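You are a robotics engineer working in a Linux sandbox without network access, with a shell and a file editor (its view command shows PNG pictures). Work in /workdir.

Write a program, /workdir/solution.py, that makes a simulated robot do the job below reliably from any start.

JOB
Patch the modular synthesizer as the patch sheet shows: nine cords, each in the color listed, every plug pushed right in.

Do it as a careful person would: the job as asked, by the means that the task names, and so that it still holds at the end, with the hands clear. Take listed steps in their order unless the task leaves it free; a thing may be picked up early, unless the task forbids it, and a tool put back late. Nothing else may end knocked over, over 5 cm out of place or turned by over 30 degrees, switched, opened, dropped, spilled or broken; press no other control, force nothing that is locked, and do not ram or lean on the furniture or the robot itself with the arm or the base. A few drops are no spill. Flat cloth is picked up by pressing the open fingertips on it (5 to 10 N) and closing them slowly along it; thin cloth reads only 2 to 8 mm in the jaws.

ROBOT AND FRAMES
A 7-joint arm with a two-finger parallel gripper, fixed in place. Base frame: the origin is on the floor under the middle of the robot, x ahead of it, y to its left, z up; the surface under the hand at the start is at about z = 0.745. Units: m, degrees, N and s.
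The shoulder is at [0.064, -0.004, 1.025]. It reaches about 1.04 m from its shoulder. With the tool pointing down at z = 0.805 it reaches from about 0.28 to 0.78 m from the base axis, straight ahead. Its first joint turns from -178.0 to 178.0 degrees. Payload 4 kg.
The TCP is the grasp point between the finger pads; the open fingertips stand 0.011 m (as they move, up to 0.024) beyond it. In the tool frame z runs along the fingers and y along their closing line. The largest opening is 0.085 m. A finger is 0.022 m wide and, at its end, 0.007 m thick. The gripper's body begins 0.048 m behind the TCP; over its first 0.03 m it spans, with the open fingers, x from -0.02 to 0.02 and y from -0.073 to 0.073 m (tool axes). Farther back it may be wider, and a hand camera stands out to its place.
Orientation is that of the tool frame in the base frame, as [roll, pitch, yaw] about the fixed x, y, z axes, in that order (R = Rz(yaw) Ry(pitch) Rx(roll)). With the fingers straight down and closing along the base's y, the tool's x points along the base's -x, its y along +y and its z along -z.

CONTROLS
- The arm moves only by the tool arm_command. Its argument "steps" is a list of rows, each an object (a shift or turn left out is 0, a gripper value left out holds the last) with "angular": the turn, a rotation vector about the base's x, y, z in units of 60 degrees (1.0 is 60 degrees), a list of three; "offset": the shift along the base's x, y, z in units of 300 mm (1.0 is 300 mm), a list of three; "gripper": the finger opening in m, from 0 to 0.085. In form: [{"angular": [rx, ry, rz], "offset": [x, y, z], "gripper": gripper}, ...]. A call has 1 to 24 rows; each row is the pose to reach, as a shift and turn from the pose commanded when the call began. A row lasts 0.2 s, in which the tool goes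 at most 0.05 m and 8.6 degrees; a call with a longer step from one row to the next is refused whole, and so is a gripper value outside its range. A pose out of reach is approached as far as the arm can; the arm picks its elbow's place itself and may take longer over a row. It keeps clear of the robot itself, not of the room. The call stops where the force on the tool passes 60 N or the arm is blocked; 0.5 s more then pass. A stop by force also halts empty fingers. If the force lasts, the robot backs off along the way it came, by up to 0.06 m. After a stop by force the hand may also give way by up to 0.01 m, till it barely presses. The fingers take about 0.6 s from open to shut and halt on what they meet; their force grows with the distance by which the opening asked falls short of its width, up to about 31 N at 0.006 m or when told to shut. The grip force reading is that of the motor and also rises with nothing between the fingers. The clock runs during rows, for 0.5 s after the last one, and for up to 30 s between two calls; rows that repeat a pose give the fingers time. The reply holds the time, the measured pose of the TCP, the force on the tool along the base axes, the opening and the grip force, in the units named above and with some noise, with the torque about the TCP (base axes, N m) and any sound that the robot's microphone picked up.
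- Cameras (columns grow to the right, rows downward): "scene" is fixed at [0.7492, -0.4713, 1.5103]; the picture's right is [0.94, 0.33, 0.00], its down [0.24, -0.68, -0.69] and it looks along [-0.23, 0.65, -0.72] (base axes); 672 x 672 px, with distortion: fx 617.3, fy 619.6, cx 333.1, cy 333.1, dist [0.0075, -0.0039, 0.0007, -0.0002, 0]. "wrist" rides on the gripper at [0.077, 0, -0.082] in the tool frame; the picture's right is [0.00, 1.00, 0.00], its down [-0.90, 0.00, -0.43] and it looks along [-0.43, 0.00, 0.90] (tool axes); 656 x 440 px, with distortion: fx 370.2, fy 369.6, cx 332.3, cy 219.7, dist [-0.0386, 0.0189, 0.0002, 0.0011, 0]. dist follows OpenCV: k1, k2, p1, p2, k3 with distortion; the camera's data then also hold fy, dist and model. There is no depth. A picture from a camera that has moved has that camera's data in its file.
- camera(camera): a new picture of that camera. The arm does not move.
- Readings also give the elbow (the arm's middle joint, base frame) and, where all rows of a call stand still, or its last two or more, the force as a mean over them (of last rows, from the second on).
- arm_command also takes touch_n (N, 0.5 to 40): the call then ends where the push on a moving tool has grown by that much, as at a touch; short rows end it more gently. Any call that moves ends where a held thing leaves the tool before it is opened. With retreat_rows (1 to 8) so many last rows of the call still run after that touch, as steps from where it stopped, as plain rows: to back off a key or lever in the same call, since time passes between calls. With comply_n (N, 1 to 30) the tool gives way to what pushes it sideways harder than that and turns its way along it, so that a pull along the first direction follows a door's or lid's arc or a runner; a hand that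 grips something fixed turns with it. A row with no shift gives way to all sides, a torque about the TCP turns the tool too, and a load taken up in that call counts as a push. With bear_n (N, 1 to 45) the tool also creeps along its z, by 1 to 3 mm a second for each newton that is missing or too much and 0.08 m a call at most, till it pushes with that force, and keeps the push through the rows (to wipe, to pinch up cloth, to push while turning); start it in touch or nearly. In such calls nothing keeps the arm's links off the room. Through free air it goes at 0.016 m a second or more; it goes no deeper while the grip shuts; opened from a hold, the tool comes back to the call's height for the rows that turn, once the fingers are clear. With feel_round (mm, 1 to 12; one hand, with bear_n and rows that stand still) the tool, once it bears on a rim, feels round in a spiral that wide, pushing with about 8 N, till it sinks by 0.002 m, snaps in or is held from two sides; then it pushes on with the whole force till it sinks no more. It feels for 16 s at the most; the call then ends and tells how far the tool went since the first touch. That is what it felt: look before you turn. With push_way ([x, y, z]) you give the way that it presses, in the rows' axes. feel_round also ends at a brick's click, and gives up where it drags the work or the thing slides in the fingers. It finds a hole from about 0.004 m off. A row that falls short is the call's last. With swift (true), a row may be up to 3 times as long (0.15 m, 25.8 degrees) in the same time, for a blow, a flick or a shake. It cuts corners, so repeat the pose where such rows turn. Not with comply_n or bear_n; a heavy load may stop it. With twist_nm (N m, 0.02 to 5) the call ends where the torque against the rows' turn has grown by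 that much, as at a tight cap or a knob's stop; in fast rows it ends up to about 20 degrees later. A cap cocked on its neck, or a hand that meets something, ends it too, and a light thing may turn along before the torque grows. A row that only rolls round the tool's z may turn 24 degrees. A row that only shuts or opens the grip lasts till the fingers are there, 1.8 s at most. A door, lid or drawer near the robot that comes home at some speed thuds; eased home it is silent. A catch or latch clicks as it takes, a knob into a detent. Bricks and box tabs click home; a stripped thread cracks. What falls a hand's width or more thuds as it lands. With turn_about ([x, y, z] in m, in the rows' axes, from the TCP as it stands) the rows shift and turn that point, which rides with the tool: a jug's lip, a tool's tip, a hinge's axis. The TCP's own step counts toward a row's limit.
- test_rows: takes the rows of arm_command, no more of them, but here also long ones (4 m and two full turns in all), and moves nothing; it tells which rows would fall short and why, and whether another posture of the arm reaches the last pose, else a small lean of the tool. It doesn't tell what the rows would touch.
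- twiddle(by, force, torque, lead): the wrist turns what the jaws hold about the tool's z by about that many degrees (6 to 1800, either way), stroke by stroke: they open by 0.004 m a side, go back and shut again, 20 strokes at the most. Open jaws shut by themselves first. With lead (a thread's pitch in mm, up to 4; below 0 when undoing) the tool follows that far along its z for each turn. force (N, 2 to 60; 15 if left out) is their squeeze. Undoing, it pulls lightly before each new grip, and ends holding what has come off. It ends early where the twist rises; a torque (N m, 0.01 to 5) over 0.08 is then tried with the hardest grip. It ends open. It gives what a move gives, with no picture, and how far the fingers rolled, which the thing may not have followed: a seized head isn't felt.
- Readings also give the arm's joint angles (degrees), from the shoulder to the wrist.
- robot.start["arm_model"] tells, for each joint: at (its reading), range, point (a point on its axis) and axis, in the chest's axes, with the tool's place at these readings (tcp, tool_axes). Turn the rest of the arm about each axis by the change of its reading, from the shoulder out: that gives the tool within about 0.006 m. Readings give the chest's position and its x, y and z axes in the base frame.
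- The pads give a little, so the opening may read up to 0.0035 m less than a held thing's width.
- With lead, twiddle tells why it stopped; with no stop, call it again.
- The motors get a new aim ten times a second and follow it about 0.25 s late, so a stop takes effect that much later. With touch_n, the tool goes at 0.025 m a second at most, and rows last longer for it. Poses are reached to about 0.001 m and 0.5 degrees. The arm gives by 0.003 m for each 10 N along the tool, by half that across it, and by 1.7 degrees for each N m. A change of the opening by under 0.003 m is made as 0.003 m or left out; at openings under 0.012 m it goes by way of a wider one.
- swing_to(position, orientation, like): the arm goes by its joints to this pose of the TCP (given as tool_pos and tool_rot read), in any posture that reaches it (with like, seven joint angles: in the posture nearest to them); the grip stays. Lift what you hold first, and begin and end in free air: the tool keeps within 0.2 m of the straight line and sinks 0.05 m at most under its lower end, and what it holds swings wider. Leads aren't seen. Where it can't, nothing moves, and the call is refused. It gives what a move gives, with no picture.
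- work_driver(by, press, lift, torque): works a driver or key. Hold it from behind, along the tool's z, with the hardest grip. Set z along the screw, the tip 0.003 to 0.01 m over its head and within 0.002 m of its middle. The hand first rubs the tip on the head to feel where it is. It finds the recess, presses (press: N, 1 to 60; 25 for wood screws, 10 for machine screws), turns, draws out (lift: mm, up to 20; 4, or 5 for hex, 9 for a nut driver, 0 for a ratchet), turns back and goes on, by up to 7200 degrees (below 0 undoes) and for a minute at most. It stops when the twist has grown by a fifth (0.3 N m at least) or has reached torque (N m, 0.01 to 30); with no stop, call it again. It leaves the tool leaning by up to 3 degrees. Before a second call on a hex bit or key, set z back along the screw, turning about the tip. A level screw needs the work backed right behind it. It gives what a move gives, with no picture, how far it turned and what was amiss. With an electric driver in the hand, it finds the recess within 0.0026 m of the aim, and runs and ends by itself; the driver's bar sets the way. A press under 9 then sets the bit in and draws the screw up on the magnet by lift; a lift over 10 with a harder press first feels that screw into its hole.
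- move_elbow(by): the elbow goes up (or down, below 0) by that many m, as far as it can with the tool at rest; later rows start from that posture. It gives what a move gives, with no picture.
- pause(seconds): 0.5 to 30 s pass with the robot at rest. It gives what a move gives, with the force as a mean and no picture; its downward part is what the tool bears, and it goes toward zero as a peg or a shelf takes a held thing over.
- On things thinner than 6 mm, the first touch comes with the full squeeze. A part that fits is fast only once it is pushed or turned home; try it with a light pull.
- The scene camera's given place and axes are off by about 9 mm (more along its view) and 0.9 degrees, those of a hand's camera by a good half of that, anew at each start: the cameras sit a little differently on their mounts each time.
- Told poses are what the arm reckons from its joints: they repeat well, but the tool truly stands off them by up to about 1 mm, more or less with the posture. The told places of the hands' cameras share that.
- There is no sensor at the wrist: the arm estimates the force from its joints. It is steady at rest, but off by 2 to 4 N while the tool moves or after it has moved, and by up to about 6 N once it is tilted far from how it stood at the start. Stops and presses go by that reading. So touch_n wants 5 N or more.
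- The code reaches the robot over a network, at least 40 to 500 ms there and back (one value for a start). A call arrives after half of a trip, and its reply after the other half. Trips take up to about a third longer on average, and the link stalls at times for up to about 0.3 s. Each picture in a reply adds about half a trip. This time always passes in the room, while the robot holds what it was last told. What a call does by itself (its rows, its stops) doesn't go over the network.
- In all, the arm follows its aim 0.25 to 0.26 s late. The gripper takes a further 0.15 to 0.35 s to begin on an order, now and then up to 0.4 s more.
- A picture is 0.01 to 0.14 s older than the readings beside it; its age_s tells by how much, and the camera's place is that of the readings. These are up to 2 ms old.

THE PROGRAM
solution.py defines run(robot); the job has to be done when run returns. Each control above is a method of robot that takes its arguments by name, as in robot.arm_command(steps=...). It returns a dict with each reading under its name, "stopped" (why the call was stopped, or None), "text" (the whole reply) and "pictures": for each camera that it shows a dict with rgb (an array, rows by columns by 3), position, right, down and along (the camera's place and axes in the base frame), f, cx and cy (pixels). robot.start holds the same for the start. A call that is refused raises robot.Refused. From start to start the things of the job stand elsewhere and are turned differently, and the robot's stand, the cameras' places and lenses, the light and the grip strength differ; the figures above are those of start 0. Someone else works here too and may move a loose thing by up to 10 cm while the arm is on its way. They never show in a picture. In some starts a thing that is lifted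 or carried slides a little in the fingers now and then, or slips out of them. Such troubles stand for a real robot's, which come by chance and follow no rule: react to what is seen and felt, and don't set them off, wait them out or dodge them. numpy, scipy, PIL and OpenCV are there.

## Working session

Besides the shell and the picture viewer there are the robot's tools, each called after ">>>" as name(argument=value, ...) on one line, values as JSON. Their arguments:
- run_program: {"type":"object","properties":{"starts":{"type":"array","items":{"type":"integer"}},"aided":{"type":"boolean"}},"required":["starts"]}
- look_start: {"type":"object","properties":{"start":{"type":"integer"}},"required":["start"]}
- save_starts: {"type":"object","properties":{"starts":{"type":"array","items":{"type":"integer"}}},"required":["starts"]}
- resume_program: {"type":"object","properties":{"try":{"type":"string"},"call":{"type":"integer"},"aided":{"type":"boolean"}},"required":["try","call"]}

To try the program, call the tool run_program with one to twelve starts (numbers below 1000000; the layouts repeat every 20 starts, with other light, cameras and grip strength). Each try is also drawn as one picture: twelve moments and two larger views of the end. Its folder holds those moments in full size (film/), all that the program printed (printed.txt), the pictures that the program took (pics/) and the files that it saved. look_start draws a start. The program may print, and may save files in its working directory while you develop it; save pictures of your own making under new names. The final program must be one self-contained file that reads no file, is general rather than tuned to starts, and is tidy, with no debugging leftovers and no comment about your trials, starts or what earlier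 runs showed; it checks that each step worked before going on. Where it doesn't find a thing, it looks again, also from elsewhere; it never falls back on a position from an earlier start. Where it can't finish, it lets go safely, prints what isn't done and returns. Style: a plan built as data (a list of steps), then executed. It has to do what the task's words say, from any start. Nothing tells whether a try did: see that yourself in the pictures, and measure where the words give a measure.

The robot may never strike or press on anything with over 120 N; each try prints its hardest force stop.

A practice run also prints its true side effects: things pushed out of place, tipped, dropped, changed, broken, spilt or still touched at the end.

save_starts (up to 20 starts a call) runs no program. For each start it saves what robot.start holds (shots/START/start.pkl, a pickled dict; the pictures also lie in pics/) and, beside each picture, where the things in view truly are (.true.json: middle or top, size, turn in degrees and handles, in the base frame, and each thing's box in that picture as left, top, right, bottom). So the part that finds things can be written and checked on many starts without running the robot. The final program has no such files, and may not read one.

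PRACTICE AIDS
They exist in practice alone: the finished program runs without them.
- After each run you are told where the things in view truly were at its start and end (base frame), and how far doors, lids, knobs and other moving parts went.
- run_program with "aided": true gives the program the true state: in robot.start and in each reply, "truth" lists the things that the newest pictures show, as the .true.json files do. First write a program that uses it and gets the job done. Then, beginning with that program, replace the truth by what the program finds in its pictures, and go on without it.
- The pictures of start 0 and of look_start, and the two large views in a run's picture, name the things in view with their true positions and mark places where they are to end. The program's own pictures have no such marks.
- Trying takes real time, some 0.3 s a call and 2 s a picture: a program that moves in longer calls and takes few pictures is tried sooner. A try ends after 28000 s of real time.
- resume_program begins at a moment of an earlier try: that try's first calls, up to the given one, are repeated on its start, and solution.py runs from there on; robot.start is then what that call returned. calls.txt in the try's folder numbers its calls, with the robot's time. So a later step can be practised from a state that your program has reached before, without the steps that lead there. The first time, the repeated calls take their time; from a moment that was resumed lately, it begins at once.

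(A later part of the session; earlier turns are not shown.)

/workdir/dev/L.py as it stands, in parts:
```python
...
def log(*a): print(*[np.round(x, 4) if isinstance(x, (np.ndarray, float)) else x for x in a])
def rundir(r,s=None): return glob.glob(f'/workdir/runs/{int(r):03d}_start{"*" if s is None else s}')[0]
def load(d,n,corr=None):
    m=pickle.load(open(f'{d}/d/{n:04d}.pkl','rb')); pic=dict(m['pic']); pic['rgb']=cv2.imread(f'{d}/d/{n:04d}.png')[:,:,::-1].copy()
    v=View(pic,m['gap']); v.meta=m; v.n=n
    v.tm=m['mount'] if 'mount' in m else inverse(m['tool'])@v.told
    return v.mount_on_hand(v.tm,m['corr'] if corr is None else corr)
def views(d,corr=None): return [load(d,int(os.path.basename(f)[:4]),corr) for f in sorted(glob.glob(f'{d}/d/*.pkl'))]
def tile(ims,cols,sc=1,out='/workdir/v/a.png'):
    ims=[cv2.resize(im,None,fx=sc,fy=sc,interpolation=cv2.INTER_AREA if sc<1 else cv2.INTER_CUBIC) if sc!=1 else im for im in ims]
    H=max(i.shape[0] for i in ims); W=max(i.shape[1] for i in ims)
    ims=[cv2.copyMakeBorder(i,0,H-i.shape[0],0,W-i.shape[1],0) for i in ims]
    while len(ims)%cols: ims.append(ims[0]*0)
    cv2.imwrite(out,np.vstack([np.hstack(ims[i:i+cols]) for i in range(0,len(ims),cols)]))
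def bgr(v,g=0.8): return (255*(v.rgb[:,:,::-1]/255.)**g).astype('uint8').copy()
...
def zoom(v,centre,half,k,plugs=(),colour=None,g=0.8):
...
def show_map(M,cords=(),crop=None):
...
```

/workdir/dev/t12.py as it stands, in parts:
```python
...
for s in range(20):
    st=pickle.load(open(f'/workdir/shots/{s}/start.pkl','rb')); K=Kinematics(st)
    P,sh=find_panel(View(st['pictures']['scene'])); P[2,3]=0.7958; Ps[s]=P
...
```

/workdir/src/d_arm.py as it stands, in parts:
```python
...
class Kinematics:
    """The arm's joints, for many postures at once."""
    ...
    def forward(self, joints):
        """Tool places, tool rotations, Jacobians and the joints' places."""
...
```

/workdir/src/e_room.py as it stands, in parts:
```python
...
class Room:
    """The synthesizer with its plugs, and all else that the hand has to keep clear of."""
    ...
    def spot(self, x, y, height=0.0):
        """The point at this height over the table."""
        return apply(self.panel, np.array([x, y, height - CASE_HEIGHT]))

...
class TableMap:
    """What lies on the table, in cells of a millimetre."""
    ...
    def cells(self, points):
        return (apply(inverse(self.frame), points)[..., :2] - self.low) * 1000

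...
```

View /workdir/v/a.png

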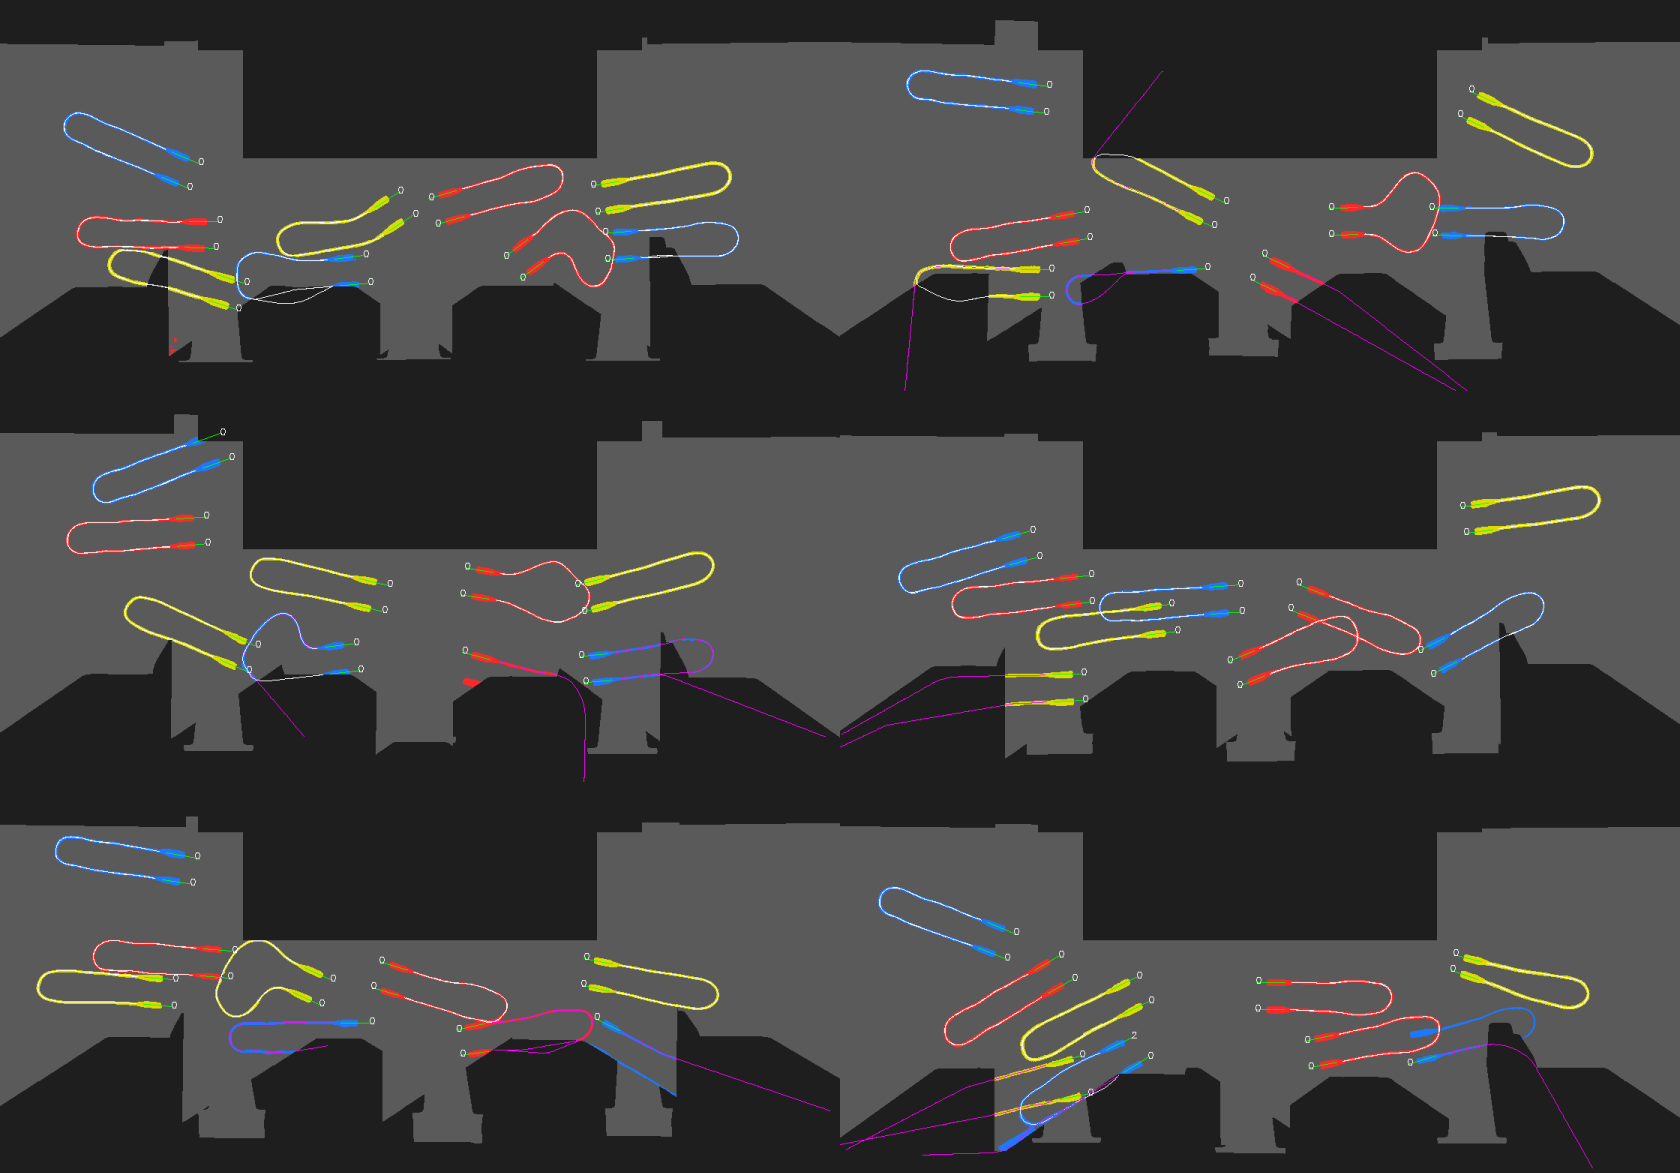

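```bash
cd /workdir/dev; cat > t15.py <<'E'
from L import *
d=rundir(7,6); P,c=pickle.load(open(d+'/cal2.pkl','rb')); V=views(d,c); R=Room(P); M=TableMap(R,[V[0],V[1],V[4]])
p=R.spot(-0.215,-0.15)
ims=[zoom(V[1],p,(60,40),5,colour='blue'),zoom(V[1],p,(60,40),5,colour='yellow'),zoom(V[0],R.spot(0.1,-0.18),(60,40),5,colour='red')]
x,y=M.cells(p).astype(int); ims.append(cv2.resize(show_map(M)[::-1][y-40:y+40,x-60:x+60][::-1],None,fx=5,fy=5,interpolation=cv2.INTER_NEAREST))
im=bgr(V[1]); im[V[1].hand>0,1]=160; ims.append(im)
tile(ims,3,0.8)
E
python t15.py
```

```text
(no output)
```

View /workdir/v/a.png

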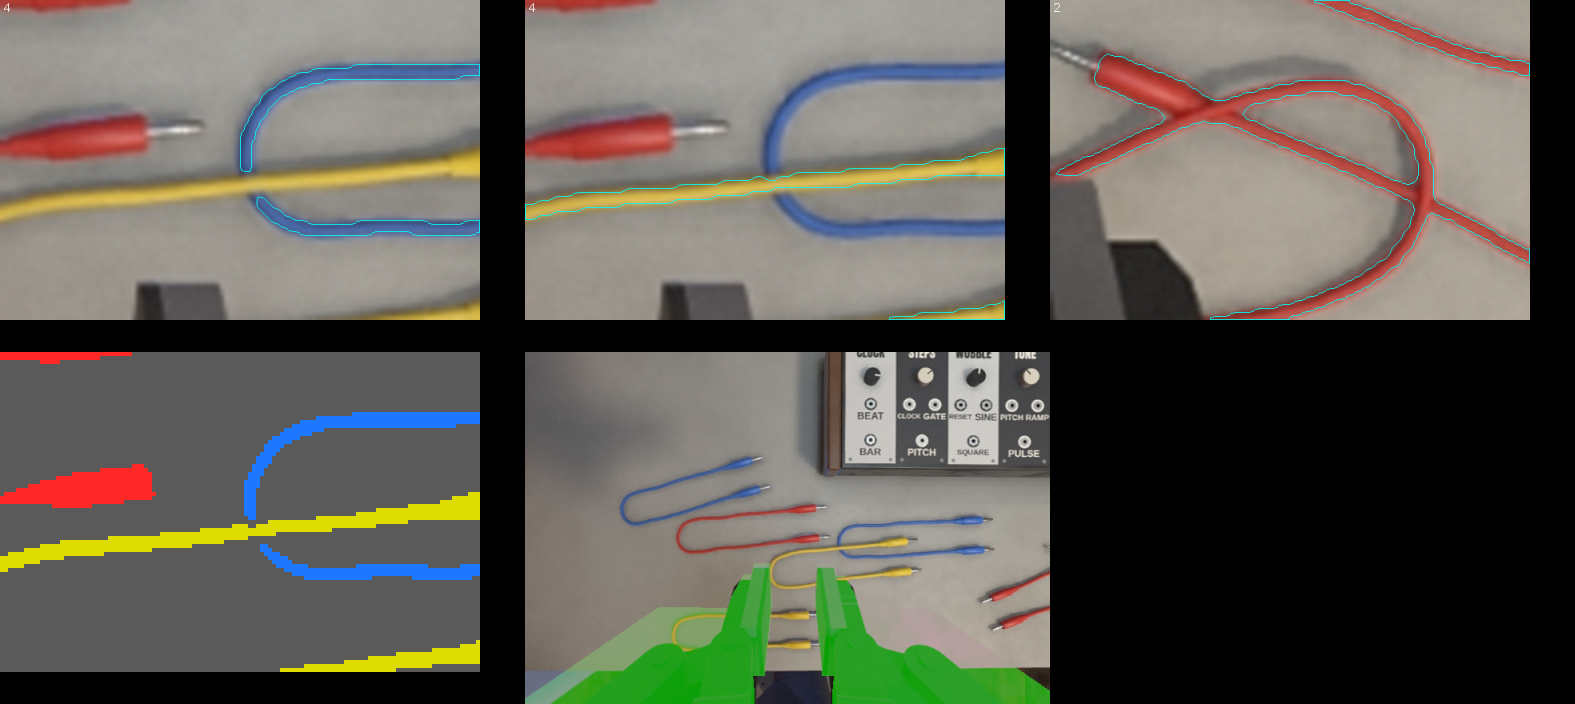

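```bash
cd /workdir/dev; grep -n "rows1" ../runs/009_start14/log.txt | tail -n 5; cat > t16.py <<'E'
from L import *
import re
from scipy.optimize import nnls
A=[];b=[];tags=[]
for d in glob.glob('/workdir/runs/00[689]*')+glob.glob('/workdir/runs/010*'):
    if not os.path.exists(d+'/log.txt'): continue
    s=int(d.split('start')[-1]); K=Kinematics(pickle.load(open(f'/workdir/shots/{s}/start.pkl','rb'))); bias=None;n=0
    for l in open(d+'/log.txt'):
        g=re.findall(r'\[([^\]]*)\]',l)
        if 'rows' not in l or len(g)<4: continue
        pos,err,F,q=[np.array(x.replace(',',' ').split(),float) for x in g[:4]]
        pl,tu,J,_=K.forward(np.radians(q)[None])
        if tu[0,2,2]<-0.7: continue
        if abs(err).max()<1.2 and abs(F[2])<3: bias=F if bias is None else 0.7*bias+0.3*F
        if bias is None or err[2]<3 or '010' in d: continue
        Jv=J[0,:3]; Jw=J[0,3:]/0.3; r=tu[0]@np.array([0,0,0.02]); Jc=Jv+np.cross(Jw.T,r).T
        A.append(Jv*(Jc.T@(F-bias))); b.append(err*1e-3); tags.append(d[-12:]); n+=1
    print(d,n)
A=np.array(A);b=np.array(b)
c,res=nnls(np.vstack([A.reshape(-1,7),0.2*(np.eye(7)[:-1]-np.eye(7)[1:])]),np.append(b.ravel(),np.zeros(6))); print(c,1/np.maximum(c,1e-9))
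r=(A@c-b)*1e3; print(r.std(0),r.mean(0))
for k in range(0,len(b),5): print(tags[k],(b[k]*1e3).round(1),(A[k]@c*1e3).round(1))
E
python t16.py
```

```text
197:    #154 rows1 t=127.6 w=212 [0.4822, 0.3809, 0.8199] [2.8 3.6 9.2] F [0.6, 6.8, 12.4] 0.0092 [  17   62  -42  132  159   74 -143]
199:    #155 rows1 t=128.5 w=214 [0.482, 0.3809, 0.82] [3.3 3.8 5.3] F [2.9, 8.9, 6.1] 0.0092 [  17   62  -42  132  158   74 -143]
201:    #156 rows1 t=129.3 w=215 [0.482, 0.3807, 0.82] [3.7 3.9 1.5] F [4.8, 10.3, 0.2] 0.0092 [  17   62  -42  132  158   74 -143]
203:    #157 rows1 t=131.2 w=217 [0.482, 0.3808, 0.82] [3.7 4.  1.5] F [-0.6, 2.0, 1.1] 0.016 [  17   62  -42  132  158   74 -143]
208:    #162 rows10 t=136.5 w=221 [0.4285, 0.2488, 0.9709] [0.3 0.5 0.4] F [-0.4, 1.0, 0.0] 0.016 [  62   10   38  119  152  -32 -138]
/workdir/runs/008_start0 8
/workdir/runs/008_start3 0
/workdir/runs/009_start0 25
/workdir/runs/009_start14 15
/workdir/runs/008_start14 7
/workdir/runs/010_start14 0
[0.0008 0.0018 0.0011 0.0008 0.0007 0.0008 0.0008] [1254.426   549.6366  896.2484 1300.107  1449.2675 1249.6789 1249.673 ]
[1.3493 0.8422 1.6313] [-0.1359  0.2762 -0.5466]
s/008_start0 [0.9 0.2 3.1] [1.6 1.1 4.4]
s/008_start0 [ 8.6  4.9 19.3] [ 8.1  5.4 20.8]
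s/009_start0 [0.8 0.5 4.2] [1.1 0.9 3.4]
s/009_start0 [ 2.4 -0.4  3.6] [ 1.7 -0.5  3. ]
s/009_start0 [4.1 2.3 9.1] [3.1 3.  9.4]
s/009_start0 [ 6.9  3.5 18.3] [ 7.   4.  17.7]
s/009_start0 [ 5.9  1.5 10.7] [ 4.9  2.2 11.3]
/009_start14 [-0.9  0.9  3.7] [0.5 1.5 3.6]
/009_start14 [0.2 2.8 8.9] [1.7 3.4 8.3]
/009_start14 [ 2.4  3.7 13. ] [ 3.8  4.3 12.4]
/008_start14 [ 5.1  4.2 13.1] [ 4.4  3.7 11.6]
```

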